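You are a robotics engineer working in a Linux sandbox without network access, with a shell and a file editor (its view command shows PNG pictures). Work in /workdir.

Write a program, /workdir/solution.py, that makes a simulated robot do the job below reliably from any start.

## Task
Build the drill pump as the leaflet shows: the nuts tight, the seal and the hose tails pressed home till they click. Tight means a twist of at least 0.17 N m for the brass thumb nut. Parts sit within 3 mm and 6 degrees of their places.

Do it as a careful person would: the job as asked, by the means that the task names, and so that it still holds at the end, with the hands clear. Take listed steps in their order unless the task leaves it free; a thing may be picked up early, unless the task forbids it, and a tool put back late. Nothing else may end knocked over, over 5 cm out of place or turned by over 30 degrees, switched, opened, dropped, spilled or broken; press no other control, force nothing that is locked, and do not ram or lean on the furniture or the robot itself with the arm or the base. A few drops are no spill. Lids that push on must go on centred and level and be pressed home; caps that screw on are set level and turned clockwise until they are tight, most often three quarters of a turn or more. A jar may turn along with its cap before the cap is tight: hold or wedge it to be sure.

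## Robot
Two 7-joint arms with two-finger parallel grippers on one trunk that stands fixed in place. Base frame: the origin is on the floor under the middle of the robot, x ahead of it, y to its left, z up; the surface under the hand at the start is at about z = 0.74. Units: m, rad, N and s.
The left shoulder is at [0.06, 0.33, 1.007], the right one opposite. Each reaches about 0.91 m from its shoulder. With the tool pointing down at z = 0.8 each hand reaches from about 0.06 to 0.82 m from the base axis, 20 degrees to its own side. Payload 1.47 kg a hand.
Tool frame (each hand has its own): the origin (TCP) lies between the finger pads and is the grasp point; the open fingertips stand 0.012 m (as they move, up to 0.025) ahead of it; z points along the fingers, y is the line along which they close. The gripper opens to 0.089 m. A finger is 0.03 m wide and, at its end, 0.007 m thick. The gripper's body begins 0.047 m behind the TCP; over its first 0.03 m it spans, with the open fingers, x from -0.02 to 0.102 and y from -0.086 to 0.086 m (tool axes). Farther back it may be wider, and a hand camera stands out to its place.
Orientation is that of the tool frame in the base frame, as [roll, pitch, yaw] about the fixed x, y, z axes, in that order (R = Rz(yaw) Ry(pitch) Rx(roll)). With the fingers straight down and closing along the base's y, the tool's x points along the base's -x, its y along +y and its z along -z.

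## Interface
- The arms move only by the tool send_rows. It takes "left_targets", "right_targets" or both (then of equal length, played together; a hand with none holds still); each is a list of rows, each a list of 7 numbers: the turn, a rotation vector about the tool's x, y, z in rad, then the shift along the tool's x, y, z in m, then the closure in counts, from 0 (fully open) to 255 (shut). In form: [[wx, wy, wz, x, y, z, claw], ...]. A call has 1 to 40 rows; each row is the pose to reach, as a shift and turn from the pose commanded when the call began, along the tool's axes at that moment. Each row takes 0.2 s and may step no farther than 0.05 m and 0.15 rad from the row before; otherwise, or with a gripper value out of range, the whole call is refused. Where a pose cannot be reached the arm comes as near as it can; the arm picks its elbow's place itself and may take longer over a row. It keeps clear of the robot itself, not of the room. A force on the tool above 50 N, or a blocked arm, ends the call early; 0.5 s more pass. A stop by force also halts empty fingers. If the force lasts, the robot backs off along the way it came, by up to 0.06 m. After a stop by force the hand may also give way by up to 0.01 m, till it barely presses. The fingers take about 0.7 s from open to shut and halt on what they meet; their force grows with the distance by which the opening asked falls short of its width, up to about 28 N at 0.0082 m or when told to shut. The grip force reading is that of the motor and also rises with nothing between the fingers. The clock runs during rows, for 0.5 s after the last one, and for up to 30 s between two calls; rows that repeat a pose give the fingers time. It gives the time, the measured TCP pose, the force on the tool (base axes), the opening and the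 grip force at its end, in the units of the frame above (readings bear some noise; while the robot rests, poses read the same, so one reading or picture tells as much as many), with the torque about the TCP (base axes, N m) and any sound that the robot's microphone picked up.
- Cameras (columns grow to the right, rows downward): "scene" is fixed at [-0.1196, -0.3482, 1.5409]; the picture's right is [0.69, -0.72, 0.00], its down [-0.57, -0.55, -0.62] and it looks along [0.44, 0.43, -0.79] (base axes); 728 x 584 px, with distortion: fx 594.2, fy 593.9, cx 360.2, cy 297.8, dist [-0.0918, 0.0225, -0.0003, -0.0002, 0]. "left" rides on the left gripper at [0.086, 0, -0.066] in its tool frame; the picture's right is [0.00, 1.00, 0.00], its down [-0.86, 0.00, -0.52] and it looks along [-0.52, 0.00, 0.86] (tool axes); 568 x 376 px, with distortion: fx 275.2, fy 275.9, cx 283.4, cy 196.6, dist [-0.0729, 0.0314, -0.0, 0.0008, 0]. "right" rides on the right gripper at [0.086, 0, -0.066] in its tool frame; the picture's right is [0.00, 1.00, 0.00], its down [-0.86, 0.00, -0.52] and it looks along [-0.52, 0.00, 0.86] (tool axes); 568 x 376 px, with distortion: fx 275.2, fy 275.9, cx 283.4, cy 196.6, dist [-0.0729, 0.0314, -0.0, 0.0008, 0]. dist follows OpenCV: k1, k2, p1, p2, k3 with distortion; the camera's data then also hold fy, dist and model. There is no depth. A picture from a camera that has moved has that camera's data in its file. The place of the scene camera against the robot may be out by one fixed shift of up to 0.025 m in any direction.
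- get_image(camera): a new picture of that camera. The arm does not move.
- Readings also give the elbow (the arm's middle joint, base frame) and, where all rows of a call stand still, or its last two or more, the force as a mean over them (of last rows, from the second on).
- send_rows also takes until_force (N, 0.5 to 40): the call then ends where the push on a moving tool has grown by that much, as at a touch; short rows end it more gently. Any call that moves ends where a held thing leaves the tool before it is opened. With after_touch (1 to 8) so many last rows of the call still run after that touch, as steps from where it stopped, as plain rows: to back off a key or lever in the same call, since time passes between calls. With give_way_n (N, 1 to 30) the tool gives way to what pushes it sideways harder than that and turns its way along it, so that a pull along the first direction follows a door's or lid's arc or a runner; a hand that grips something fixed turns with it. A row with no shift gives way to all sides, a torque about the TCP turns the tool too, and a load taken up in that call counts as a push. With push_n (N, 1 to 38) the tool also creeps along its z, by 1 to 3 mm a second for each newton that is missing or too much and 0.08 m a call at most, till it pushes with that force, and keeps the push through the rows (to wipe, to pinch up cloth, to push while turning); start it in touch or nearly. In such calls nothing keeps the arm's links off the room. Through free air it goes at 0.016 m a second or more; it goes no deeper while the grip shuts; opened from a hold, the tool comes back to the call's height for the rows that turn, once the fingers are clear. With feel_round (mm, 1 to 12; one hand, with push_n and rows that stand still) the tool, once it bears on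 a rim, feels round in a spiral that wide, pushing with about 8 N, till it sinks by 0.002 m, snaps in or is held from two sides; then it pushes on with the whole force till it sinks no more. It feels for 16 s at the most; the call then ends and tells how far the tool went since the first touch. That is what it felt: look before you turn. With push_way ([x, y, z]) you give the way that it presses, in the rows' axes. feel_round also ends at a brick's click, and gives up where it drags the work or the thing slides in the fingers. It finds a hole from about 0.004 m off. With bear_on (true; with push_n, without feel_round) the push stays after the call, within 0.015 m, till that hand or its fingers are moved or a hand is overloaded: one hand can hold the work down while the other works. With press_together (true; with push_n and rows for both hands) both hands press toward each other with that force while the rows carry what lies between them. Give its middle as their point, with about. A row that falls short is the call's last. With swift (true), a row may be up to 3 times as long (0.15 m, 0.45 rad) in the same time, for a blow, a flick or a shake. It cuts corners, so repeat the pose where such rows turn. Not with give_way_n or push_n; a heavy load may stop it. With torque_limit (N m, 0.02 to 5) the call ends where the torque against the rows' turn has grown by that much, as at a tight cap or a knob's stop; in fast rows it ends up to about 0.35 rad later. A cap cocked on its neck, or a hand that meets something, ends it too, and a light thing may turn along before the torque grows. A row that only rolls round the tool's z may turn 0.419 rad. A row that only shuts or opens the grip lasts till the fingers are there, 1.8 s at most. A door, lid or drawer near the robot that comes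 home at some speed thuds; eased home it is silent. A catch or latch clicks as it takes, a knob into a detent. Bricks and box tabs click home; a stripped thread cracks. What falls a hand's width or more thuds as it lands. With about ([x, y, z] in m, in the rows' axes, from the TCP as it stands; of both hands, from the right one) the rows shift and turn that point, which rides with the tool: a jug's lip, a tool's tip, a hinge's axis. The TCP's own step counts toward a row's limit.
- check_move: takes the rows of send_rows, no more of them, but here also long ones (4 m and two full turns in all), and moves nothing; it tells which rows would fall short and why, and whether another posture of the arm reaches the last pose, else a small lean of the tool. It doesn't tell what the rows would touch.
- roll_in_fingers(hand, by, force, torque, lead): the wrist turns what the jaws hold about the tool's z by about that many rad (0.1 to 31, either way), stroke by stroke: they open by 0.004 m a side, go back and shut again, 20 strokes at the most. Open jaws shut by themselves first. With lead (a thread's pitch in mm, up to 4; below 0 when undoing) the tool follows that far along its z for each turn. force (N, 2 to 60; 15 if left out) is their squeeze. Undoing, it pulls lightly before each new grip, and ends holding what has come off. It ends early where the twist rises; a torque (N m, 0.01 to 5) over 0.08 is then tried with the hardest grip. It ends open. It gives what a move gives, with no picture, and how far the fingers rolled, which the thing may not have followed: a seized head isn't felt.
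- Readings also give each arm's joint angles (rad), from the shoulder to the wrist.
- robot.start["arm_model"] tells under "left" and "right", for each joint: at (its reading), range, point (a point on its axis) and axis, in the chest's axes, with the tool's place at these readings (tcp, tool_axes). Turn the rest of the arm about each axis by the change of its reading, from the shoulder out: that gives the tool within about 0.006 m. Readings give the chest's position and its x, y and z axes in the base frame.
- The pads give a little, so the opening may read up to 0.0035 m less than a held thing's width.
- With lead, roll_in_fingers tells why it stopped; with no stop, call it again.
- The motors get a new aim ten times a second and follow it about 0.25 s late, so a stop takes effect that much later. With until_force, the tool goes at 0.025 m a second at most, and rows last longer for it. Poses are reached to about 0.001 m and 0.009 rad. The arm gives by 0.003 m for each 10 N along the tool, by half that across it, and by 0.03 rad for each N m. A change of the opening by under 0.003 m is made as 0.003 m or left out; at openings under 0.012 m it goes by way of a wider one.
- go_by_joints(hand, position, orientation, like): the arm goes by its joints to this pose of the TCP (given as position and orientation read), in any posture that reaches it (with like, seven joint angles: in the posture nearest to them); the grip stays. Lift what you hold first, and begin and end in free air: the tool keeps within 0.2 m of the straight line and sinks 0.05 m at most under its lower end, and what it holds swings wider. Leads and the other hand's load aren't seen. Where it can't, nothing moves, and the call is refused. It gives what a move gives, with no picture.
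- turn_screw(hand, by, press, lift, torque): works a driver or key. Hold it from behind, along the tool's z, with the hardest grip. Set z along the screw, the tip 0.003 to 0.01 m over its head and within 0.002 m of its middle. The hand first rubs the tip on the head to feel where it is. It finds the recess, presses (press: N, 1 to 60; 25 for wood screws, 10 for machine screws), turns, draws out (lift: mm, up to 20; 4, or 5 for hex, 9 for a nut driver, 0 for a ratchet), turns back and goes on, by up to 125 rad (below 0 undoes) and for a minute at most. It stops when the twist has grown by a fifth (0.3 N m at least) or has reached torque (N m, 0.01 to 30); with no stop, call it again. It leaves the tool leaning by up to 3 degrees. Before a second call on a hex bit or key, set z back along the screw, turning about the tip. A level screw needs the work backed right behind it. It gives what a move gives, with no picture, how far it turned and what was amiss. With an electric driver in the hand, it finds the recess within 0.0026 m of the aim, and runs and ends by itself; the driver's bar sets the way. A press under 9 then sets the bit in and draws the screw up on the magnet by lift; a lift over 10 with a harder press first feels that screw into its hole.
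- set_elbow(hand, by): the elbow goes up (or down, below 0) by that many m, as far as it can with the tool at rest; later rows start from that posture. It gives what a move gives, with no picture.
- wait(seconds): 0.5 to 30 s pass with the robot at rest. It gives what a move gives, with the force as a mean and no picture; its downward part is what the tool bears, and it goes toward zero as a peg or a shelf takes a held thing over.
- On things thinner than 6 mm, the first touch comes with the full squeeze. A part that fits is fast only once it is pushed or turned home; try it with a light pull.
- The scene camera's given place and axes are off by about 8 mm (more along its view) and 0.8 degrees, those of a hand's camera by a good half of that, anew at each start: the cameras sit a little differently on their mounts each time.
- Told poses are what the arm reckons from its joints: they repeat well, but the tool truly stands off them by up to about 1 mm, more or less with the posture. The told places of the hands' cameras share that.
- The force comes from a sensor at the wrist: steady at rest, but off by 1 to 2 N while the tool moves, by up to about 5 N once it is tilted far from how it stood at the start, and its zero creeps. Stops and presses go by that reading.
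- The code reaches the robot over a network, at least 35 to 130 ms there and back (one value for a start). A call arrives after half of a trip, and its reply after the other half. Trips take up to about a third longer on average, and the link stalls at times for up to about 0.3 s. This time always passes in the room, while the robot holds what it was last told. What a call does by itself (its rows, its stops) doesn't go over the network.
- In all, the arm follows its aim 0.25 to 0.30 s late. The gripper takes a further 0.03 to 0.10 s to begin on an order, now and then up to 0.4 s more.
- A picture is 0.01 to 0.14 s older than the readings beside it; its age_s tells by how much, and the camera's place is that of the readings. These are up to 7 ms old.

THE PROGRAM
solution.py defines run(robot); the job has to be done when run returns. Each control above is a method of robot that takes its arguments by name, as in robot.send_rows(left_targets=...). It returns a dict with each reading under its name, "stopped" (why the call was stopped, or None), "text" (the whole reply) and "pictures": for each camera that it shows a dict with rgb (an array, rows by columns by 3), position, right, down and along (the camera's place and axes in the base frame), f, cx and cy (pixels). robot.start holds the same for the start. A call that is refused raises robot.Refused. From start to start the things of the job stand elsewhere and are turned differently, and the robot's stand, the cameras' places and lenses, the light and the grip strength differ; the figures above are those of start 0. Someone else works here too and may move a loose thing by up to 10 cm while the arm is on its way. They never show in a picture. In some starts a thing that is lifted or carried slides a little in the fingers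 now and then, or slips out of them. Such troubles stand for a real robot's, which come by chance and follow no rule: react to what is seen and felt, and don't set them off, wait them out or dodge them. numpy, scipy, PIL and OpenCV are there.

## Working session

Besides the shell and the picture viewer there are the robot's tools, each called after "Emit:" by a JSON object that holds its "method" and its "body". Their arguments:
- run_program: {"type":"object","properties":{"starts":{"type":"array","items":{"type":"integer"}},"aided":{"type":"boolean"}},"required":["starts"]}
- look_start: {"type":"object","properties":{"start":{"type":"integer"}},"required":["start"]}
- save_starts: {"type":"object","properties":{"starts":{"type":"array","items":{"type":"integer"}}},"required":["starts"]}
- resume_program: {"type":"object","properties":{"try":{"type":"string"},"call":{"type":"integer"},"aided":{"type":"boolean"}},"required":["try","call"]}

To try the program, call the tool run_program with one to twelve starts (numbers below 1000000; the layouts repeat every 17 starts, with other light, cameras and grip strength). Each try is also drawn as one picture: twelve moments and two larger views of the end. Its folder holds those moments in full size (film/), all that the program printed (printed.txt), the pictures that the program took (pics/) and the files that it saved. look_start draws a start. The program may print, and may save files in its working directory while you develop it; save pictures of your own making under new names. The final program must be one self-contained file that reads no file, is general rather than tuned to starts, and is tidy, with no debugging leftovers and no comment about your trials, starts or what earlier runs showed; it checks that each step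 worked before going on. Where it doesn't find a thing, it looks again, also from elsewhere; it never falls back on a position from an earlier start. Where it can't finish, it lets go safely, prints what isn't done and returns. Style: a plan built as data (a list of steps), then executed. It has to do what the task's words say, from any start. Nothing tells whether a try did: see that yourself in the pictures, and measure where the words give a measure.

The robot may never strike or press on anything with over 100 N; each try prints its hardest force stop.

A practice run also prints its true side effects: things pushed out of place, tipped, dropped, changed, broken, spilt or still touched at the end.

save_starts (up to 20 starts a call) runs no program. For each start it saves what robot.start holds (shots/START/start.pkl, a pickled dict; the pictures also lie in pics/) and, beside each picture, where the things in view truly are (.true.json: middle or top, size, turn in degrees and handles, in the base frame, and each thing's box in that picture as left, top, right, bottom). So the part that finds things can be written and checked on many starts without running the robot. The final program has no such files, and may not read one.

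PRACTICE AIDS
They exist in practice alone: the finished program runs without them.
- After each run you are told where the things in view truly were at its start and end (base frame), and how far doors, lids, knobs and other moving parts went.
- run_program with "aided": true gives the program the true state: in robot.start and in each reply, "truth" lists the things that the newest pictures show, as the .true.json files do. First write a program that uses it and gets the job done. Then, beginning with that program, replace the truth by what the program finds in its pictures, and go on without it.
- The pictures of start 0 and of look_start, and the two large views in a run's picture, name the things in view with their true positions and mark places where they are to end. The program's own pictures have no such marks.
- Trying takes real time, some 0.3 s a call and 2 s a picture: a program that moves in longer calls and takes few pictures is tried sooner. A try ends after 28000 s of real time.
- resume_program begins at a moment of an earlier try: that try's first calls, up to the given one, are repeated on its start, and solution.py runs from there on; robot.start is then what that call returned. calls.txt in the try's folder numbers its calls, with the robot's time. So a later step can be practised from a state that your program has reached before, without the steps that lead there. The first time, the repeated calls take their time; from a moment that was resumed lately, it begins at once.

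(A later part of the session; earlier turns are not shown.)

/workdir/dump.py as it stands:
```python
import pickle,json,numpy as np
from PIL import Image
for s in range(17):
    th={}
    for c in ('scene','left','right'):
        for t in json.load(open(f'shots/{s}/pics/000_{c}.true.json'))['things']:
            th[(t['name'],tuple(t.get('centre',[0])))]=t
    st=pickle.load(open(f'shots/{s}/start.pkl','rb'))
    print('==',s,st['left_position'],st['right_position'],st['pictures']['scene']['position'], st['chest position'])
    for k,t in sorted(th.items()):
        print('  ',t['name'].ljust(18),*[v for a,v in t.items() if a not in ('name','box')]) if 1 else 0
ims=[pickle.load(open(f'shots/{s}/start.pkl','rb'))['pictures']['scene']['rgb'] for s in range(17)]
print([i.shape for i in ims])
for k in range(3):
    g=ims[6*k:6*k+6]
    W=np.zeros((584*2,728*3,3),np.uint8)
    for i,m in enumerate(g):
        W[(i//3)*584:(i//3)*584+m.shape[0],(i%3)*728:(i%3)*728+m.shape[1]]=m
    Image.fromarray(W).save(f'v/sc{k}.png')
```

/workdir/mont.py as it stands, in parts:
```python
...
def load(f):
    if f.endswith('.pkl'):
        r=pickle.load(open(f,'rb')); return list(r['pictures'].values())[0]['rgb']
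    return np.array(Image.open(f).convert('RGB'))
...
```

View /workdir/v/a.png

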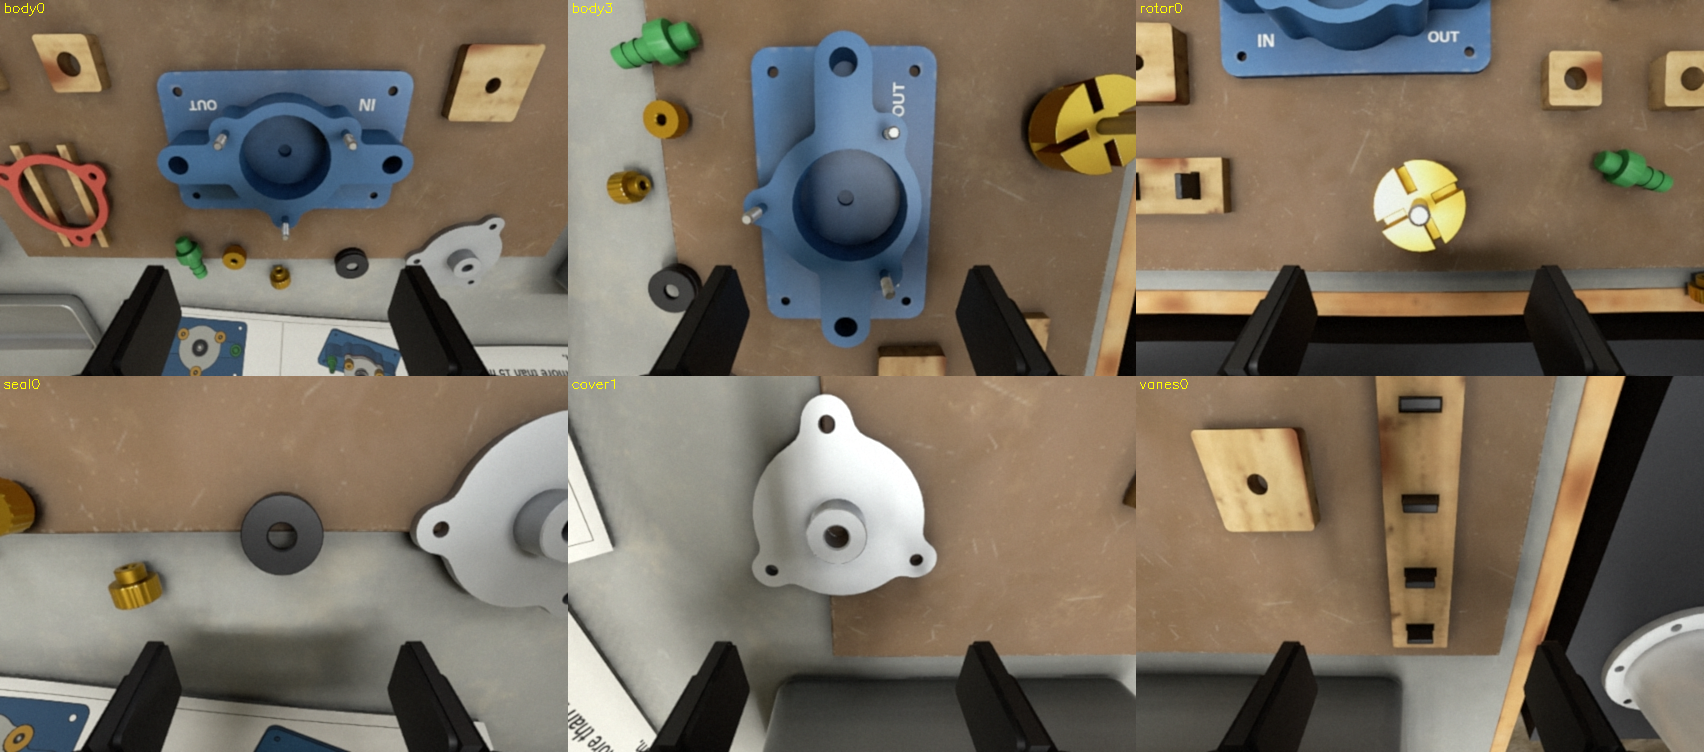

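```bash
cd /workdir && grep -hv TRUTH runs/005_start0/printed.txt | cut -c1-150 | head -60; grep -hv TRUTH runs/018_start0/printed.txt | cut -c1-420 | head -24; python3 dump.py | grep '==' | cut -c1-200
```

```text
r jgo 0.000 at [ 300.2 -450.   999.6] err [ 0.2  0.  -0.4] [-0. -4. -0.] F [0.3, 0.3, 0.1] T [-0.04, 0.05, 0.0] w 0.0888 0.1 t 4.8 [] {}
l jgo 0.000 at [276.9 -24.9 900.1] err [-0.1  0.1  0.1] [ 3.  2. -3.] F [0.1, 0.3, 0.0] T [-0.05, 0.02, 0.0] w 0.0888 0.0 t 10.3 [] {}
l go at [277.  -24.9 900.2] err [0.  0.1 0.2] [ 3.  2. -3.] F [-0.1, 0.3, 0.0] T [-0.06, -0.02, -0.01] w 0.0399 0.2 t 11.6 [] {}
l go{'until_force': 5} at [276.7 -25.2 819.7] err [-0.3 -0.2  0.4] [ 3.  2. -3.] F [-0.2, 0.1, 0.1] T [-0.01, -0.02, 0.01] w 0.0399 0.1 t 15.7 [] {}
l go at [276.6 -25.1 819.7] err [-0.4 -0.1  0.4] [ 3.  2. -3.] F [-0.1, 0.4, 0.2] T [-0.05, -0.01, 0.01] w 0.0099 27.8 t 17.0 [] {}
l go at [276.3 -23.5 888.3] err [-0.7  1.5 -1. ] [ 6.  5. -3.] F [0.1, 0.3, -4.0] T [-0.03, 0.01, 0.0] w 0.0099 27.8 t 18.0 [] {}
l wait at [276.8 -24.8 889. ] err [-0.2  0.2 -0.3] [ 3.  2. -3.] F [0.0, 0.1, -4.4] T [-0.02, 0.0, 0.0] w 0.0099 28.2 t 19.2 [] {}
l jgo 0.000 at [423.4  20.3 881.6] err [-0.1  0.3 -0.4] [3. 2. 2.] F [-0.1, 0.1, -4.3] T [-0.01, -0.03, 0.01] w 0.0099 28.1 t 21.1 [] {}
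l go{'until_force': 4} at [423.3  20.1 844. ] err [-0.2  0.1 -0.3] [3. 2. 4.] F [0.0, 0.2, -3.9] T [-0.03, 0.01, 0.01] w 0.0099 27.6 t 23.4 [] {}
l go at [424.8  20.2 844.7] err [-0.2  0.2  0.4] [3. 0. 4.] F [-0.1, 0.0, -4.2] T [0.0, -0.01, -0.01] w 0.0099 28.1 t 24.3 [] {}
l go{'until_force': 4} at [424.8  20.3 826.5] err [-0.2  0.3  2.2] [3. 0. 4.] F [0.1, -0.1, -3.0] T [-0.01, -0.02, 0.01] w 0.0099 28.4 t 26.0 ["stoppe
l wait at [424.8  20.3 826.5] err [0. 0. 0.] [3. 0. 4.] F [0.1, -0.2, -3.0] T [-0.01, -0.01, 0.0] w 0.0099 27.8 t 27.2 [] {}
l go at [424.9  20.3 826.5] err [0.1 0.  0. ] [3. 0. 4.] F [0.1, 0.1, -0.1] T [-0.02, 0.02, 0.0] w 0.0297 0.0 t 28.4 [] {}
l go at [424.6  20.1 886.6] err [-0.2 -0.2  0.1] [2. 0. 4.] F [0.0, 0.2, 0.5] T [-0.04, 0.01, 0.0] w 0.0297 0.0 t 29.4 [] {}
l jgo 0.000 at [294.4 135.1 845.8] err [-0.1  0.1 -0.2] [ 2. -2.  4.] F [0.2, 0.1, 0.2] T [-0.01, 0.03, -0.01] w 0.0297 0.1 t 31.4 [] {}
l go at [294.5 135.1 845.7] err [ 0.   0.1 -0.3] [4. 0. 4.] F [0.1, 0.1, 0.0] T [-0.02, 0.01, 0.0] w 0.0195 0.0 t 32.4 [] {}
l go{'until_force': 5} at [294.2 135.4 791.1] err [-0.3  0.4 -0.1] [4. 0. 4.] F [0.0, 0.3, 0.1] T [-0.07, 0.01, 0.01] w 0.0195 0.0 t 35.3 [] {}
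l go at [294.1 135.5 791.1] err [-0.4  0.5 -0.1] [4. 0. 4.] F [-0.1, 0.3, 0.1] T [-0.05, 0.0, 0.0] w 0.005 25.8 t 36.4 [] {}
l go at [294.1 135.2 881.3] err [-0.4  0.2  0.1] [4. 0. 4.] F [-0.2, 0.1, -0.4] T [-0.02, -0.03, 0.0] w 0.005 25.9 t 37.7 [] {}
l jgo 0.000 at [447.9  19.6 871.4] err [ 0.1 -0.4  0.2] [ 2. -2.  4.] F [-0.2, 0.1, 0.2] T [-0.04, -0.02, 0.0] w 0.005 26.0 t 39.5 [] {}
l go{'until_force': 3} at [447.4  20.2 817.8] err [-0.4  0.2 -0.4] [4. 0. 4.] F [-0.1, 0.1, -0.1] T [-0.03, -0.02, 0.0] w 0.005 26.1 t 42.3 [] {}
l wait at [447.5  20.2 818.1] err [-0.3  0.2 -0.1] [4. 0. 4.] F [-0.2, 0.1, 0.0] T [-0.03, -0.03, 0.0] w 0.005 25.9 t 43.4 [] {}
l go at [447.5  20.2 818.1] err [-0.3  0.2 -0.1] [4. 0. 4.] F [-0.1, 0.0, 0.0] T [-0.02, -0.02, 0.0] w 0.0139 0.0 t 44.6 [] {}
l go at [447.1  19.8 877.9] err [-0.7 -0.2 -0.3] [2. 0. 4.] F [0.1, 0.2, 0.0] T [-0.02, 0.02, 0.0] w 0.0139 0.0 t 45.7 [] {}
l jgo 0.000 at [294.4 180.1 845.8] err [-0.1  0.1 -0.2] [2. 0. 4.] F [0.0, 0.1, 0.1] T [-0.03, -0.01, 0.0] w 0.0139 0.1 t 47.8 [] {}
l go at [294.4 180.1 845.7] err [-0.1  0.1 -0.3] [4. 0. 4.] F [-0.1, 0.3, 0.0] T [-0.05, -0.01, 0.0] w 0.0201 0.0 t 48.8 [] {}
l go{'until_force': 5} at [294.2 180.1 791.3] err [-0.3  0.1  0.1] [4. 0. 4.] F [0.1, 0.3, 0.1] T [-0.04, 0.01, 0.01] w 0.0201 0.0 t 51.7 [] {}
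l go at [294.1 180.2 791.2] err [-0.4  0.2  0. ] [4. 0. 4.] F [-0.1, 0.3, 0.0] T [-0.05, -0.02, 0.01] w 0.005 25.8 t 52.8 [] {}
l go at [294. 180. 881.] err [-0.5  0.  -0.2] [4. 0. 4.] F [0.0, 0.1, -0.1] T [-0.03, 0.0, -0.01] w 0.005 26.2 t 54.1 [] {}
l jgo 0.000 at [425.2  43.  871.1] err [ 0.2  0.2 -0.1] [-4.  0. -4.] F [-0.1, 0.2, -0.3] T [-0.03, 0.0, 0.01] w 0.005 26.5 t 57.0 [] {}
l go{'until_force': 3} at [424.9  42.9 818.3] err [-0.1  0.1  0.1] [-4.  0. -4.] F [-0.2, 0.2, 0.1] T [-0.05, -0.02, 0.0] w 0.005 26.0 t 59.8 [] {}
l wait at [424.8  42.9 818.3] err [-0.2  0.1  0.1] [-4.  0. -4.] F [-0.2, 0.3, -0.1] T [-0.06, -0.03, 0.01] w 0.005 26.1 t 60.9 [] {}
l go at [424.9  42.9 818.4] err [-0.1  0.1  0.2] [-4.  0. -4.] F [-0.2, 0.3, -0.1] T [-0.05, -0.02, 0.01] w 0.0139 0.0 t 62.1 [] {}
l go at [424.2  43.1 877.9] err [-0.8  0.3 -0.3] [-4.  0. -4.] F [-0.4, 0.3, -0.6] T [-0.04, -0.05, 0.0] w 0.0139 0.0 t 63.2 [] {}
l go at [407.2 -55.1 849.7] err [ 0.   0.2 -0.3] [-2.  0.  0.] F [0.4, -0.2, -0.6] T [0.01, -0.02, 0.04] w 0.0135 28.3 t 422.8 [] {}
l go{'until_force': 4} at [407.1 -55.  842.2] err [-0.1  0.3 10.2] [0. 0. 2.] F [0.5, -0.4, -0.2] T [0.03, 0.03, 0.07] w 0.0135 28.1 t 424.3 ["stopped in row 1 (left hand): the force on the tool changed by as much as was asked; the commanded pose now lies on the row's line, as far along as the tool got"] {}
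l go{'push_n': 8, 'feel_round': 3, 'push_way': [np.float64(0.8660254037844386), np.float64(0.0), np.float64(0.5000000000000002)]} at [406.5 -55.  832.7] err [-0.6  0.  -9.5] [-13. -11.  43.] F [2.3, -5.6, 5.0] T [-0.12, -0.15, -0.06] w 0.0132 27.9 t 442.1 ['the left tool went since the first touch: [-0.0005, 0.0003, -0.0006]'] {'the left tool went since the first touch': [-0.0005, 0.0003, -0.0006]}
_gripper_width: 0.0888
right_gripper_force: 0.1
right_joint angles: [-0.742, -0.513, 0.002, 2.423, 0.0, 1.236, 0.833]
right_elbow: [-0.012, -0.2642, 1.2881]
left joints allow a turn about the tool's z of: [2.443, -3.665]
the left tool went since the first touch: [-0.0005, 0.0003, -0.0006]
chest position: [-0.0001, -0.0, 1.0069]
chest axes: [[1.0, 0.0, 0.0], [0.0, 1.0, 0.0002], [0.0, -0.0002, 1.0]]
l go at [406.4 -55.1 832.8] err [-0.1 -0.1  0.1] [-12. -11.  45.] F [0.4, -0.2, -0.4] T [0.01, -0.01, 0.04] w 0.0241 0.0 t 443.8 [] {}
l go at [371.  -50.7 857.3] err [-0.9  4.3 -5.4] [ 1.  1. 35.] F [0.4, -0.4, -0.2] T [0.03, 0.01, 0.06] w 0.0241 0.1 t 444.9 [] {}
l go at [371.4 -51.2 927.9] err [ 0.4 -0.5  0.6] [-0.  2. 34.] F [0.6, -0.1, -0.5] T [0.0, -0.02, 0.02] w 0.0241 0.1 t 446.2 [] {}
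l jgo 0.000 at [426.1 -54.6 892.1] err [0.1 0.6 0.1] [-1. -1.  3.] F [0.1, -0.2, 0.1] T [0.06, 0.02, 0.0] w 0.0241 0.0 t 450.4 [] {}
l go{'until_force': 4} at [426.2 -55.3 842. ] err [ 0.2 -0.1  0. ] [-1. -1.  0.] F [0.4, -0.4, 0.0] T [0.04, 0.06, 0.01] w 0.0241 0.2 t 453.1 [] {}
l go at [426.1 -55.2 841.6] err [ 0.1  0.  -0.4] [-1. -1.  0.] F [0.5, -0.3, 0.2] T [0.03, 0.08, 0.01] w 0.0158 0.1 t 454.1 [] {}
l go{'until_force': 4} at [425.4 -54.7 830.8] err [-0.6  0.5  8.8] [-1. -1.  0.] F [0.5, -0.5, 0.7] T [0.04, 0.05, 0.0] w 0.0158 0.4 t 455.6 ["stopped in row 1 (left hand): the force on the tool changed by as much as was asked; the commanded pose now lies on the row's line, as far along as the tool got"] {}
l go at [425.9 -55.2 831. ] err [ 0.5 -0.5  0.2] [ 2. -0.  0.] F [0.2, -0.4, 0.4] T [0.07, 0.04, 0.0] w 0.0132 26.6 t 456.8 [] {}
l go{'push_n': 32} at [427.  -56.3 829.7] err [ 1.6 -1.6 -1.1] [0. 1. 2.] F [-1.7, 1.7, 1.6] T [0.05, 0.04, 0.04] w 0.0132 26.5 t 458.5 ['heard: snap', 'stops so far: 1, the hardest at 50 N', 'stopped in row 6 (left hand): the force on the tool passed its limit at 50 N (the readings are from after the stop); the commanded pose is now the measured one'] {'heard': 'snap', 'stops so far': '1, the hardest at 50 N'}
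l go at [427.  -56.3 829.5] err [ 0.   0.  -0.2] [ 2. -0.  0.] F [0.3, -0.3, -0.3] T [0.05, 0.06, 0.0] w 0.0261 0.1 t 459.7 ['stops so far: 1, the hardest at 50 N'] {'stops so far': '1, the hardest at 50 N'}
l go at [427.  -56.5 888.6] err [ 0.  -0.2 -1.1] [ 2. -0.  0.] F [-0.1, 0.0, -0.3] T [0.0, -0.01, 0.01] w 0.0261 0.0 t 460.8 ['stops so far: 1, the hardest at 50 N'] {'stops so far': '1, the hardest at 50 N'}
48.27173447608948
== 0 [0.439, 0.1461, 1.044] [0.4286, -0.1754, 1.0776] [-0.1196 -0.3482  1.5409] [-0.0001, 0.0001, 1.0069]
== 1 [0.4391, 0.3104, 1.0029] [0.4583, -0.0649, 1.0245] [0.14   0.1894 1.7097] [-0.0001, 0.0001, 1.0068]
== 2 [0.4544, 0.4023, 1.0238] [0.4618, -0.0194, 1.096] [0.1887 0.1849 1.7648] [-0.0, 0.0001, 1.007]
== 3 [0.4525, 0.0972, 1.0523] [0.4125, -0.209, 1.0687] [ 0.2472 -0.1874  2.1255] [-0.0002, 0.0001, 1.0071]
== 4 [0.5281, 0.3469, 1.0387] [0.3816, -0.0862, 1.0701] [0.2788 0.0456 1.8004] [-0.0, 0.0, 1.0068]
== 5 [0.3792, 0.2646, 1.0657] [0.4559, -0.0806, 1.0499] [0.2268 0.154  1.7408] [-0.0001, 0.0001, 1.0071]
== 6 [0.4314, 0.2627, 1.0111] [0.4567, -0.0683, 0.9995] [0.1004 0.0156 1.7271] [0.0, 0.0, 1.0069]
== 7 [0.4097, 0.2153, 1.0536] [0.443, -0.1336, 1.0238] [0.0451 0.018  2.0673] [0.0001, -0.0001, 1.007]
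== 8 [0.3613, 0.1519, 1.0826] [0.4351, -0.1584, 1.0026] [ 0.3839 -0.2924  1.7384] [-0.0002, -0.0001, 1.0069]
== 9 [0.4424, 0.1351, 1.0626] [0.4035, -0.2259, 1.0533] [ 0.0752 -0.0329  1.6801] [-0.0001, 0.0, 1.007]
== 10 [0.4414, 0.1391, 1.0415] [0.3595, -0.1554, 1.0919] [0.1697 0.1395 2.0674] [-0.0001, -0.0, 1.0071]
== 11 [0.4233, 0.1877, 1.0239] [0.4294, -0.1736, 1.0383] [ 0.1942 -0.3005  1.9991] [0.0002, -0.0003, 1.0068]
== 12 [0.3631, 0.1466, 1.0839] [0.4413, -0.1405, 1.027] [ 0.2455 -0.7029  1.3286] [0.0002, -0.0002, 1.007]
== 13 [0.4023, 0.2282, 1.0718] [0.4602, -0.0505, 1.0355] [ 0.086  -0.086   2.0096] [-0.0001, 0.0, 1.0072]
== 14 [0.3651, 0.2847, 1.0885] [0.4621, -0.0203, 1.0858] [0.3021 0.1375 1.7202] [0.0, 0.0002, 1.0068]
== 15 [0.3676, 0.1338, 1.0825] [0.4065, -0.2214, 1.0559] [ 0.1138 -0.2636  2.0621] [0.0001, -0.0, 1.0071]
== 16 [0.3868, 0.2545, 1.1069] [0.4387, -0.1486, 1.0701] [0.4067 0.2214 1.7562] [0.0, 0.0001, 1.007]
```

```bash
mkdir -p /workdir/dev && cd /workdir && cat > src/00_head.py <<'E'
"""Builds the drill pump: rotor, vanes, gasket, cover, nuts, seal, hose tails.

Lengths are in mm, poses are 4 x 4 matrices in the base frame.  Things are found
by fitting the outlines of their models to the pictures of the hand cameras.
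"""
from collections import namedtuple
from functools import lru_cache
from itertools import product

import cv2
import numpy as np
from numpy.linalg import inv, norm
from scipy import ndimage
from scipy.spatial.transform import Rotation

X, Y, Z = np.eye(3)


class Trouble(Exception):
    """Something did not work, but may at another try."""


# ---------------------------------------------------------------- poses

def frame(rotation=np.eye(3), position=(0, 0, 0)):
    pose = np.eye(4)
    pose[:3, :3], pose[:3, 3] = rotation, position
    return pose


def shift(x=0.0, y=0.0, z=0.0):
    return frame(position=(x, y, z))


def rotation_by(vector):
    return Rotation.from_rotvec(vector).as_matrix()


def rotation_vector(matrix):
    return Rotation.from_matrix(matrix[..., :3, :3]).as_rotvec()


def turn(axis, degrees):
    return frame(rotation_by(axis * np.radians(degrees)))


def squared_up(matrix):
    """The rotation nearest to a matrix of rounded readings."""
    return Rotation.from_matrix(np.array(matrix)).as_matrix()


def placed(pose, points):
    """Points of a pose's own frame in the outer frame; takes a stack of poses too."""
    return points @ np.swapaxes(pose[..., :3, :3], -1, -2) + pose[..., None, :3, 3]


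def unit(vectors):
    return vectors / (norm(vectors, axis=-1, keepdims=True) + 1e-12)


def polar(radius, degrees):
    return radius * np.cos(np.radians(degrees)), radius * np.sin(np.radians(degrees))


def angle_between(a, b):
    return np.degrees(np.arccos(np.clip(np.sum(a * b, axis=-1), -1, 1)))


def swing(a, b):
    """The shortest rotation vector that takes direction a to direction b."""
    return unit(np.cross(a, b)) * np.radians(angle_between(a, b))


def pointing(yaw, lean=0.0):
    """The tool pointing down, its camera towards the robot at yaw 0 and lowered by a lean above 0."""
    return turn(Z, yaw) @ turn(Y, 180 - lean)


E
cat > src/30_arm.py <<'E'
# ---------------------------------------------------------------- arms

class Chain:
    """The joint model of one arm.  Its third joint is kept at zero, with the elbow up."""

    FREE = [0, 1, 3, 4, 5]

    def __init__(self, start, hand):
        model, chest = start["arm_model"][hand], np.array(start["chest position"])
        self.rest, self.limits = np.array(model["at"]), np.array(model["range"])
        self.points = 1000 * (np.array(model["point"]) + chest)
        self.axes = unit(np.array(model["axis"]))
        self.tool = frame(squared_up(model["tool_axes"]).T, 1000 * (np.array(model["tcp"]) + chest))
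        self.shoulder = self.points[0]

    def forward(self, angles):
        """Tool poses, and the joints' places and axes, for a stack of postures."""
        rotation, offset = np.eye(3), np.zeros((len(angles), 3))
        points, axes = [], []
        for point, axis, change in zip(self.points, self.axes, (angles - self.rest).T):
            points.append(rotation @ point + offset)
            rotation = rotation @ rotation_by(change[:, None] * axis)
            axes.append(rotation @ axis)
            offset = points[-1] - rotation @ point
        moved = np.tile(np.eye(4), (len(angles), 1, 1))
        moved[:, :3, :3], moved[:, :3, 3] = rotation, offset
        return moved @ self.tool, np.stack(points, 1), np.stack(axes, 1)

    def solve(self, poses):
        """Postures for a stack of tool poses, and their room to the joint limits (below 0: out of reach)."""
        angles = np.tile([0, 0, 0, 2.0, 0, 1.15, 0], (len(poses), 1))
        wrist = poses[:, :3, 3] - 150 * poses[:, :3, 2] - self.shoulder
        angles[:, 0] = self.axes[0, 2] * np.arctan2(wrist[:, 1], wrist[:, 0])
        for _ in range(16):
            tool, points, axes = self.forward(angles)
            error = np.hstack([poses[:, :3, 3] - tool[:, :3, 3], 300 * (poses[:, :3, 2] - tool[:, :3, 2])])
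            slopes = np.concatenate([np.cross(axes, tool[:, None, :3, 3] - points),
                                     300 * np.cross(axes, tool[:, None, :3, 2])], 2)[:, self.FREE]
            step = np.linalg.solve(slopes @ slopes.transpose(0, 2, 1) + 50 * np.eye(5),
                                   slopes @ error[..., None])[..., 0]
            angles[:, self.FREE] += step / np.maximum(1, 2 * abs(step).max(1, keepdims=True))
        angles[:, 6] = np.sum(axes[:, 6] * rotation_vector(poses @ inv(tool)), 1)
        room = np.minimum(angles - self.limits[:, 0], self.limits[:, 1] - angles).min(1)
        return angles, np.where(norm(error, axis=1) < 2, room, -1)


class Arm:
    """One arm with its gripper and camera.  It keeps track of the pose last commanded."""

    ROW_SHIFT, ROW_TURN = 35.0, 0.13

    def __init__(self, robot, hand):
        self.robot, self.hand = robot, hand
        self.side = 1 if hand == "left" else -1
        self.chain = Chain(robot.start, hand)
        self.mount = np.eye(4)          # the camera's true pose in its told frame
        self.read(robot.start)
        self.aim, self.opening = self.pose, WIDEST

    def read(self, reply):
        self.reply = reply
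        self.pose = frame(Rotation.from_euler("xyz", reply[self.hand + "_orientation"]).as_matrix(),
                          1000 * np.array(reply[self.hand + "_position"]))
        self.width = 1000 * reply[self.hand + "_gripper_width"]
        self.force = np.array(reply[self.hand + "_force"])

    def call(self, control, **arguments):
        try:
            self.read(control(**arguments))
        except self.robot.Refused as refusal:
            raise Trouble(f"the {self.hand} arm was refused: {refusal}") from refusal

    def follow(self, poses, **options):
        """Plays the poses as rows; tells whether the call was stopped."""
        claw = int(np.clip(round((WIDEST - self.opening) / 0.3486), 0, 255))
        for first in range(0, len(poses), 40):
            part = poses[first:first + 40]
            steps = inv(self.aim) @ np.array(part)
            rows = [[*row, claw] for row in np.hstack([rotation_vector(steps), steps[:, :3, 3] / 1000]).tolist()]
            self.call(self.robot.send_rows, **{self.hand + "_targets": rows}, **options)
            stopped = bool(self.reply["stopped"])
            astray = norm(self.pose[:3, 3] - part[-1][:3, 3]) > 12 or "fell short" in self.reply["text"]
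            self.aim = self.pose if stopped or astray or "push_n" in options else part[-1]
            if stopped or astray:
                return True
        return False

    def line(self, start, end, stride=None):
        """Rows along the straight way between two poses."""
        way, spin = end[:3, 3] - start[:3, 3], rotation_vector(inv(start) @ end)
        count = int(max(norm(way) / (stride or self.ROW_SHIFT), norm(spin) / self.ROW_TURN)) + 1
        return [frame(start[:3, :3] @ rotation_by(spin * share), start[:3, 3] + way * share)
                for share in np.arange(1, count + 1) / count]

    def go(self, *waypoints):
        """Goes through free air by the waypoints and comes to rest at the last one."""
        rows = []
        for start, end in zip((self.aim,) + waypoints, waypoints):
            rows += self.line(start, end)
        if self.follow(rows + rows[-1:] * 2):
            raise Trouble(f"the {self.hand} arm did not get through: {self.reply['stopped']}")

    def feel(self, pose, force):
        """Goes slowly straight to a pose; tells whether it met something on the way."""
        return self.follow(self.line(self.aim, pose), until_force=force)

    def set_opening(self, opening):
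        self.opening = opening
        self.follow([self.aim])

    def swing_to(self, pose):
        """Goes by its joints, from high up to a pose high up."""
        angles, _ = self.chain.solve(pose[None])
        self.call(self.robot.go_by_joints, hand=self.hand, position=(pose[:3, 3] / 1000).tolist(),
                  orientation=Rotation.from_matrix(pose[:3, :3]).as_euler("xyz").tolist(), like=angles[0].tolist())
        if self.reply["stopped"] or norm(self.pose[:3, 3] - pose[:3, 3]) > 12:
            self.aim = self.pose
            raise Trouble(f"the {self.hand} arm did not get through: {self.reply['stopped']}")
        self.aim = pose


E
cat > dev/collect.py <<'E'
import pickle
WIDEST=88.9
CAMERA=np.array([86.4,0,-66.4]); SIGHT=np.array([-0.5173,0,0.8558])
def viewing(target,dist,yaw,lean):
    P=pointing(yaw,lean); P[:3,3]=np.array(target)-P[:3,:3]@(CAMERA+dist*SIGHT); return P
def run(robot):
    arms={h:Arm(robot,h) for h in('left','right')}; data=[]; T={}
    def note(r):
        for t in r.get('truth',[]):
            k=[k for k,u in T.items() if u['name']==t['name'] and 'centre' in t and norm(np.array(u['centre'])-t['centre'])<0.015]
            if 'centre' in t: T[k[0] if k else len(T)]=t
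    note(robot.start)
    def snap(a,tag):
        r=robot.get_image(camera=a.hand); note(r); data.append(dict(tag=tag,hand=a.hand,picture=r['pictures'][a.hand],pose=a.pose,width=a.width,truth=r.get('truth')))
    def swing(a,P):
        try: a.swing_to(P); return True
        except Trouble as x:
            print(a.hand,np.round(P[:3,3]),np.round(P[:3,2],2),x)
        try:
            yaw=np.degrees(np.arctan2(-P[0,1],P[1,1])); U=pointing(yaw); U[:3,3]=P[:3,3]; a.swing_to(U); a.go(P); print(' ok via upright'); return True
        except Trouble as x: print(' again',x)
    def park(a): swing(a,shift(250,560*a.side,1020)@pointing(-90*a.side))
    park(arms['right'])
    for a in arms.values():
        s=a.side
        if s==1: swing(a,viewing([460,0,752],430,180,-31)); snap(a,'first')
        B=np.array([t for t in T.values() if 'body' in t['name']][0]['centre'])*1000; B[2]=752
        for dx,dy,d,yaw,lean in [(0,0,280,180,0),(-35,120,310,270,-8),(-35,140,300,90,-31),(0,0,280,90,0),(-35,60,300,15,-5)]:
            if swing(a,viewing(B+[dx,dy*s,0],d,yaw*s,lean)): snap(a,'survey')
        for t in list(T.values()):
            c=1000*np.array(t['centre'])
            if not any(n in t['name'] for n in('rotor','cover','nut','seal','tail')): continue
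            own=1 if c[1]>B[1] else -1
            if np.hypot(c[0]-60,c[1]-330*own)<260: own=-own
            if own!=s: continue
            yaw=np.degrees(np.arctan2(330*s-c[1],60-c[0]))+(int(c[0])%3-1)*80
            if not swing(a,viewing([c[0],c[1],752],260,yaw,-31)): continue
            snap(a,'top '+t['name']); P=pointing(yaw+30); P[:3,3]=[c[0],c[1],max(c[2]+80,858)]; up=a.aim
            try: a.go(P); snap(a,'near '+t['name']); a.go(shift(z=60)@P)
            except Trouble as x: print(x)
        if s==1: park(a)
    pickle.dump(data,open('data.pkl','wb')); print('time',a.reply['time_s'],len(data))
E
cat src/00_head.py src/30_arm.py dev/collect.py > solution.py; cat > dev/t_ik.py <<'E'
import pickle,time
exec(open('solution.py').read())
st=pickle.load(open('shots/0/start.pkl','rb'))
for h in('left','right'):
    c=Chain(st,h); P=np.array([shift(425,20,830)@pointing(y,l) for l in(-60,-30,0,30,60) for y in range(0,360,30)])
    t=time.time(); q,room=c.solve(P); print(time.time()-t); print(np.round(room.reshape(5,-1),2)); print(np.round(q[:,5].reshape(5,-1),2)); print(abs(c.forward(q)[0]-P)[room>0].max())
t=time.time(); c.solve(np.tile(P,(40,1,1))); print(time.time()-t)
E
python3 dev/t_ik.py; grep -o "[^'\"]*short[^'\"]*" runs/015_start0/printed.txt runs/01[1-7]_start0/printed.txt | cut -c1-250 | sort | uniq | head
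```

```text
0.00529170036315918
[[ 0.36  0.5   0.53  0.47  0.23  0.44  0.42  0.53  0.52  0.41  0.19 -1.  ]
 [ 0.36  0.66  0.94  0.78  0.69  0.68  0.74  0.91  0.75  0.46  0.14  0.03]
 [ 0.62  0.97  0.97  0.97  0.97  0.97  0.97  0.97  0.97  0.78  0.26  0.09]
 [ 0.74  0.91  1.15  1.39  1.46  1.45  1.45  1.23  0.98  0.78  0.69  0.68]
 [ 0.67  0.97  1.4   1.14  0.7  -1.    1.05  1.33  1.09  0.74  0.59 -0.05]]
[[ 2.    1.62  1.26  0.94  0.67 -1.14  0.85  1.16  1.51  1.88  2.27  2.36]
 [ 1.36  1.14  0.85  0.51  0.14  0.02  0.4   0.75  1.05  1.3   1.45  1.47]
 [ 0.73  0.73  0.73  0.73  0.73  0.73  0.73  0.73  0.73  0.73  0.73  0.73]
 [ 0.4   0.75  1.05  1.3   1.45  1.47  1.36  1.14  0.85  0.51  0.14  0.02]
 [ 0.85  1.16  1.51  1.88  2.27  2.36  2.    1.62  1.26  0.94  0.67 -1.14]]
0.06596598282757782
0.0048732757568359375
[[ 0.44 -1.   -1.    0.45  0.55  0.57  0.47  0.16  0.2   0.49  0.57  0.55]
 [ 0.42  0.08  0.11  0.44  0.74  1.03  0.84  0.76  0.76  0.85  1.    0.72]
 [ 0.68  0.15  0.2   0.72  1.08  1.08  1.08  1.08  1.08  1.08  1.08  1.08]
 [ 0.84  0.76  0.76  0.85  1.05  1.31  1.45  1.36  1.36  1.46  1.29  1.03]
 [ 0.78  0.4   0.48  0.8   1.14  1.29  0.94 -1.   -1.    0.98  1.31  1.11]]
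[[2.05 2.54 2.53 2.01 1.58 1.2  0.86 0.6  0.62 0.89 1.23 1.61]
 [1.38 1.53 1.52 1.37 1.11 0.8  0.45 0.07 0.1  0.48 0.83 1.14]
 [0.76 0.76 0.76 0.76 0.76 0.76 0.76 0.76 0.76 0.76 0.76 0.76]
 [0.45 0.07 0.1  0.48 0.83 1.14 1.38 1.53 1.52 1.37 1.11 0.8 ]
 [0.86 0.6  0.62 0.89 1.23 1.61 2.05 2.54 2.53 2.01 1.58 1.2 ]]
0.03648145417184878
0.08135271072387695
runs/017_start0/printed.txt:left hand would fall short: row 1 (row 1: the arm would meet the robot
runs/017_start0/printed.txt:s body; short by 0.073 m and 0.925 rad; another posture of the arm reaches the last pose)
```

Emit:
{"method": "run_program", "body": {"starts": [18,19,20], "aided": true}}

```text
start 18: the program ran to its end; ended at 93 s after 64 calls; force stops 0; side effects: none; picture: runs/019_start18/film.png
truly, at the start (base frame, m): pump rotor middle [0.302, 0.107, 0.779], turned 17.0 degrees; pump vane middle [0.39, 0.32, 0.764], turned 0.0 degrees; pump vane middle [0.39, 0.275, 0.764], turned 0.0 degrees; pump vane middle [0.39, 0.23, 0.764], turned 0.0 degrees; pump vane middle [0.39, 0.185, 0.764], turned 0.0 degrees; pump gasket middle [0.577, -0.135, 0.763], turned -90.0 degrees; pump cover middle [0.625, 0.253, 0.763], turned -88.0 degrees; brass thumb nut middle [0.406, -0.169, 0.761], turned -110.0 degrees; brass thumb nut middle [0.67, -0.054, 0.751], turned 92.0 degrees; brass thumb nut middle [0.31, -0.157, 0.751], turned 87.0 degrees; shaft seal middle [0.664, 0.147, 0.754], turned -168.0 degrees; hose tail middle [0.334, -0.13, 0.764], turned -76.0 degrees; hose tail middle [0.304, -0.085, 0.752], turned -144.0 degrees; pump body middle [0.526, 0.07, 0.784], turned -90.0 degrees; pump parts board middle [0.49, 0.07, 0.753], turned -90.0 degrees; earplug box middle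 [0.475, -0.315, 0.791], turned -98.0 degrees
truly, at the end (base frame, m): pump rotor middle [0.302, 0.107, 0.779], turned 17.0 degrees; pump vane middle [0.39, 0.32, 0.764], turned 0.0 degrees; pump vane middle [0.39, 0.275, 0.764], turned 0.0 degrees; pump vane middle [0.39, 0.23, 0.764], turned 0.0 degrees; pump vane middle [0.39, 0.185, 0.764], turned 0.0 degrees; pump gasket middle [0.577, -0.135, 0.763], turned -90.0 degrees; pump cover middle [0.625, 0.253, 0.763], turned -88.0 degrees; brass thumb nut middle [0.406, -0.169, 0.761], turned -110.0 degrees; brass thumb nut middle [0.67, -0.054, 0.751], turned 92.0 degrees; brass thumb nut middle [0.31, -0.157, 0.751], turned 87.0 degrees; shaft seal middle [0.664, 0.147, 0.754], turned -168.0 degrees; hose tail middle [0.334, -0.13, 0.764], turned -76.0 degrees; hose tail middle [0.304, -0.085, 0.752], turned -144.0 degrees; pump parts board middle [0.49, 0.07, 0.753], turned -90.0 degrees; pump body middle [0.526, 0.07, 0.784], turned -90.0 degrees; earplug box middle [0.475, -0.315, 0.791], turned -98.0 degrees
time 93.2 27

start 19: the program ran to its end; ended at 102 s after 64 calls; force stops 0; side effects: none; picture: runs/019_start19/film.png
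truly, at the start (base frame, m): pump rotor middle [0.439, 0.344, 0.791], turned 119.0 degrees; pump vane middle [0.29, 0.32, 0.764], turned 0.0 degrees; pump vane middle [0.29, 0.275, 0.764], turned 0.0 degrees; pump vane middle [0.29, 0.23, 0.764], turned 0.0 degrees; pump vane middle [0.29, 0.185, 0.764], turned 0.0 degrees; pump gasket middle [0.477, -0.135, 0.763], turned -90.0 degrees; pump cover middle [0.507, 0.231, 0.763], turned -94.0 degrees; brass thumb nut middle [0.208, -0.137, 0.751], turned -91.0 degrees; brass thumb nut middle [0.252, 0.135, 0.761], turned -30.0 degrees; brass thumb nut middle [0.247, 0.01, 0.761], turned -37.0 degrees; shaft seal middle [0.338, 0.334, 0.758], turned -77.0 degrees; hose tail middle [0.321, -0.192, 0.764], turned 75.0 degrees; hose tail middle [0.408, -0.055, 0.764], turned -99.0 degrees; pump body middle [0.426, 0.07, 0.784], turned -90.0 degrees; pump parts board middle [0.39, 0.07, 0.753], turned -90.0 degrees; blue work t-shirt middle [0.449, 0.506, 0.79], its own corners (two of the hem, then the upper outer ends) [[0.406, 0.408, 0.746], [0.425, 0.44, 0.745], [0.489, 0.41, 0.774], [0.474, 0.41, 0.748]], the middle of its top edge [0.47, 0.565, 0.822], 12% lying open
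truly, at the end (base frame, m): pump rotor middle [0.439, 0.344, 0.791], turned 119.0 degrees; pump vane middle [0.29, 0.32, 0.764], turned 0.0 degrees; pump vane middle [0.29, 0.275, 0.764], turned 0.0 degrees; pump vane middle [0.29, 0.23, 0.764], turned 0.0 degrees; pump vane middle [0.29, 0.185, 0.764], turned 0.0 degrees; pump gasket middle [0.477, -0.135, 0.763], turned -90.0 degrees; pump cover middle [0.507, 0.231, 0.763], turned -94.0 degrees; brass thumb nut middle [0.208, -0.137, 0.751], turned -91.0 degrees; brass thumb nut middle [0.252, 0.135, 0.761], turned -30.0 degrees; brass thumb nut middle [0.247, 0.01, 0.761], turned -37.0 degrees; shaft seal middle [0.338, 0.334, 0.758], turned -77.0 degrees; hose tail middle [0.321, -0.192, 0.764], turned 75.0 degrees; hose tail middle [0.408, -0.055, 0.764], turned -99.0 degrees; pump body middle [0.426, 0.07, 0.784], turned -90.0 degrees; pump parts board middle [0.39, 0.07, 0.753], turned -90.0 degrees; earplug box middle [0.375, -0.315, 0.791], turned -98.0 degrees
time 101.9 27

start 20: the program ran to its end; ended at 99 s after 64 calls; force stops 0; side effects: none; picture: runs/019_start20/film.png
truly, at the start (base frame, m): pump rotor middle [0.332, 0.133, 0.791], turned 8.0 degrees; pump vane middle [0.39, 0.17, 0.764], turned 0.0 degrees; pump vane middle [0.39, 0.125, 0.764], turned 0.0 degrees; pump vane middle [0.39, 0.08, 0.764], turned 0.0 degrees; pump vane middle [0.39, 0.035, 0.764], turned 0.0 degrees; pump gasket middle [0.577, -0.285, 0.763], turned -90.0 degrees; pump cover middle [0.632, 0.129, 0.763], turned 130.0 degrees; brass thumb nut middle [0.613, -0.05, 0.761], turned 114.0 degrees; brass thumb nut middle [0.327, -0.24, 0.761], turned -120.0 degrees; brass thumb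 nut middle [0.327, -0.305, 0.761], turned -3.0 degrees; shaft seal middle [0.449, 0.202, 0.758], turned -30.0 degrees; hose tail middle [0.388, -0.085, 0.765], turned -22.0 degrees; hose tail middle [0.717, -0.243, 0.752], turned 14.0 degrees; pump body middle [0.526, -0.08, 0.784], turned -90.0 degrees; pump parts board middle [0.49, -0.08, 0.753], turned -90.0 degrees; earplug box middle [0.475, -0.465, 0.791], turned -98.0 degrees
truly, at the end (base frame, m): pump rotor middle [0.332, 0.133, 0.791], turned 8.0 degrees; pump vane middle [0.39, 0.17, 0.764], turned 0.0 degrees; pump vane middle [0.39, 0.125, 0.764], turned 0.0 degrees; pump vane middle [0.39, 0.08, 0.764], turned 0.0 degrees; pump vane middle [0.39, 0.035, 0.764], turned 0.0 degrees; pump gasket middle [0.577, -0.285, 0.763], turned -90.0 degrees; pump cover middle [0.632, 0.129, 0.763], turned 130.0 degrees; brass thumb nut middle [0.613, -0.05, 0.761], turned 114.0 degrees; brass thumb nut middle [0.327, -0.24, 0.761], turned -120.0 degrees; brass thumb nut middle [0.327, -0.305, 0.761], turned -3.0 degrees; shaft seal middle [0.449, 0.202, 0.758], turned -30.0 degrees; hose tail middle [0.388, -0.085, 0.765], turned -22.0 degrees; hose tail middle [0.717, -0.243, 0.752], turned 14.0 degrees; drill pump leaflet middle [0.918, -0.11, 0.873], turned -90.0 degrees; steel tray middle [0.775, -0.44, 0.751], turned -90.0 degrees; chalk reel middle [0.595, -0.466, 0.794], turned -78.0 degrees
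time 98.9 27
```

```bash
cd /workdir; ls -la --time-style=full-iso runs/0{19,2}*/data.pkl
```

```text
-rw-r--r-- 1 agent agent 17380402 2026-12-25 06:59:11.660421281 +0000 runs/019_start18/data.pkl
-rw-r--r-- 1 agent agent 17383119 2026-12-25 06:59:16.004421464 +0000 runs/019_start19/data.pkl
-rw-r--r-- 1 agent agent 17381403 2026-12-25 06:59:14.296421392 +0000 runs/019_start20/data.pklls: cannot access 'runs/02*/data.pkl': No such file or directory
```

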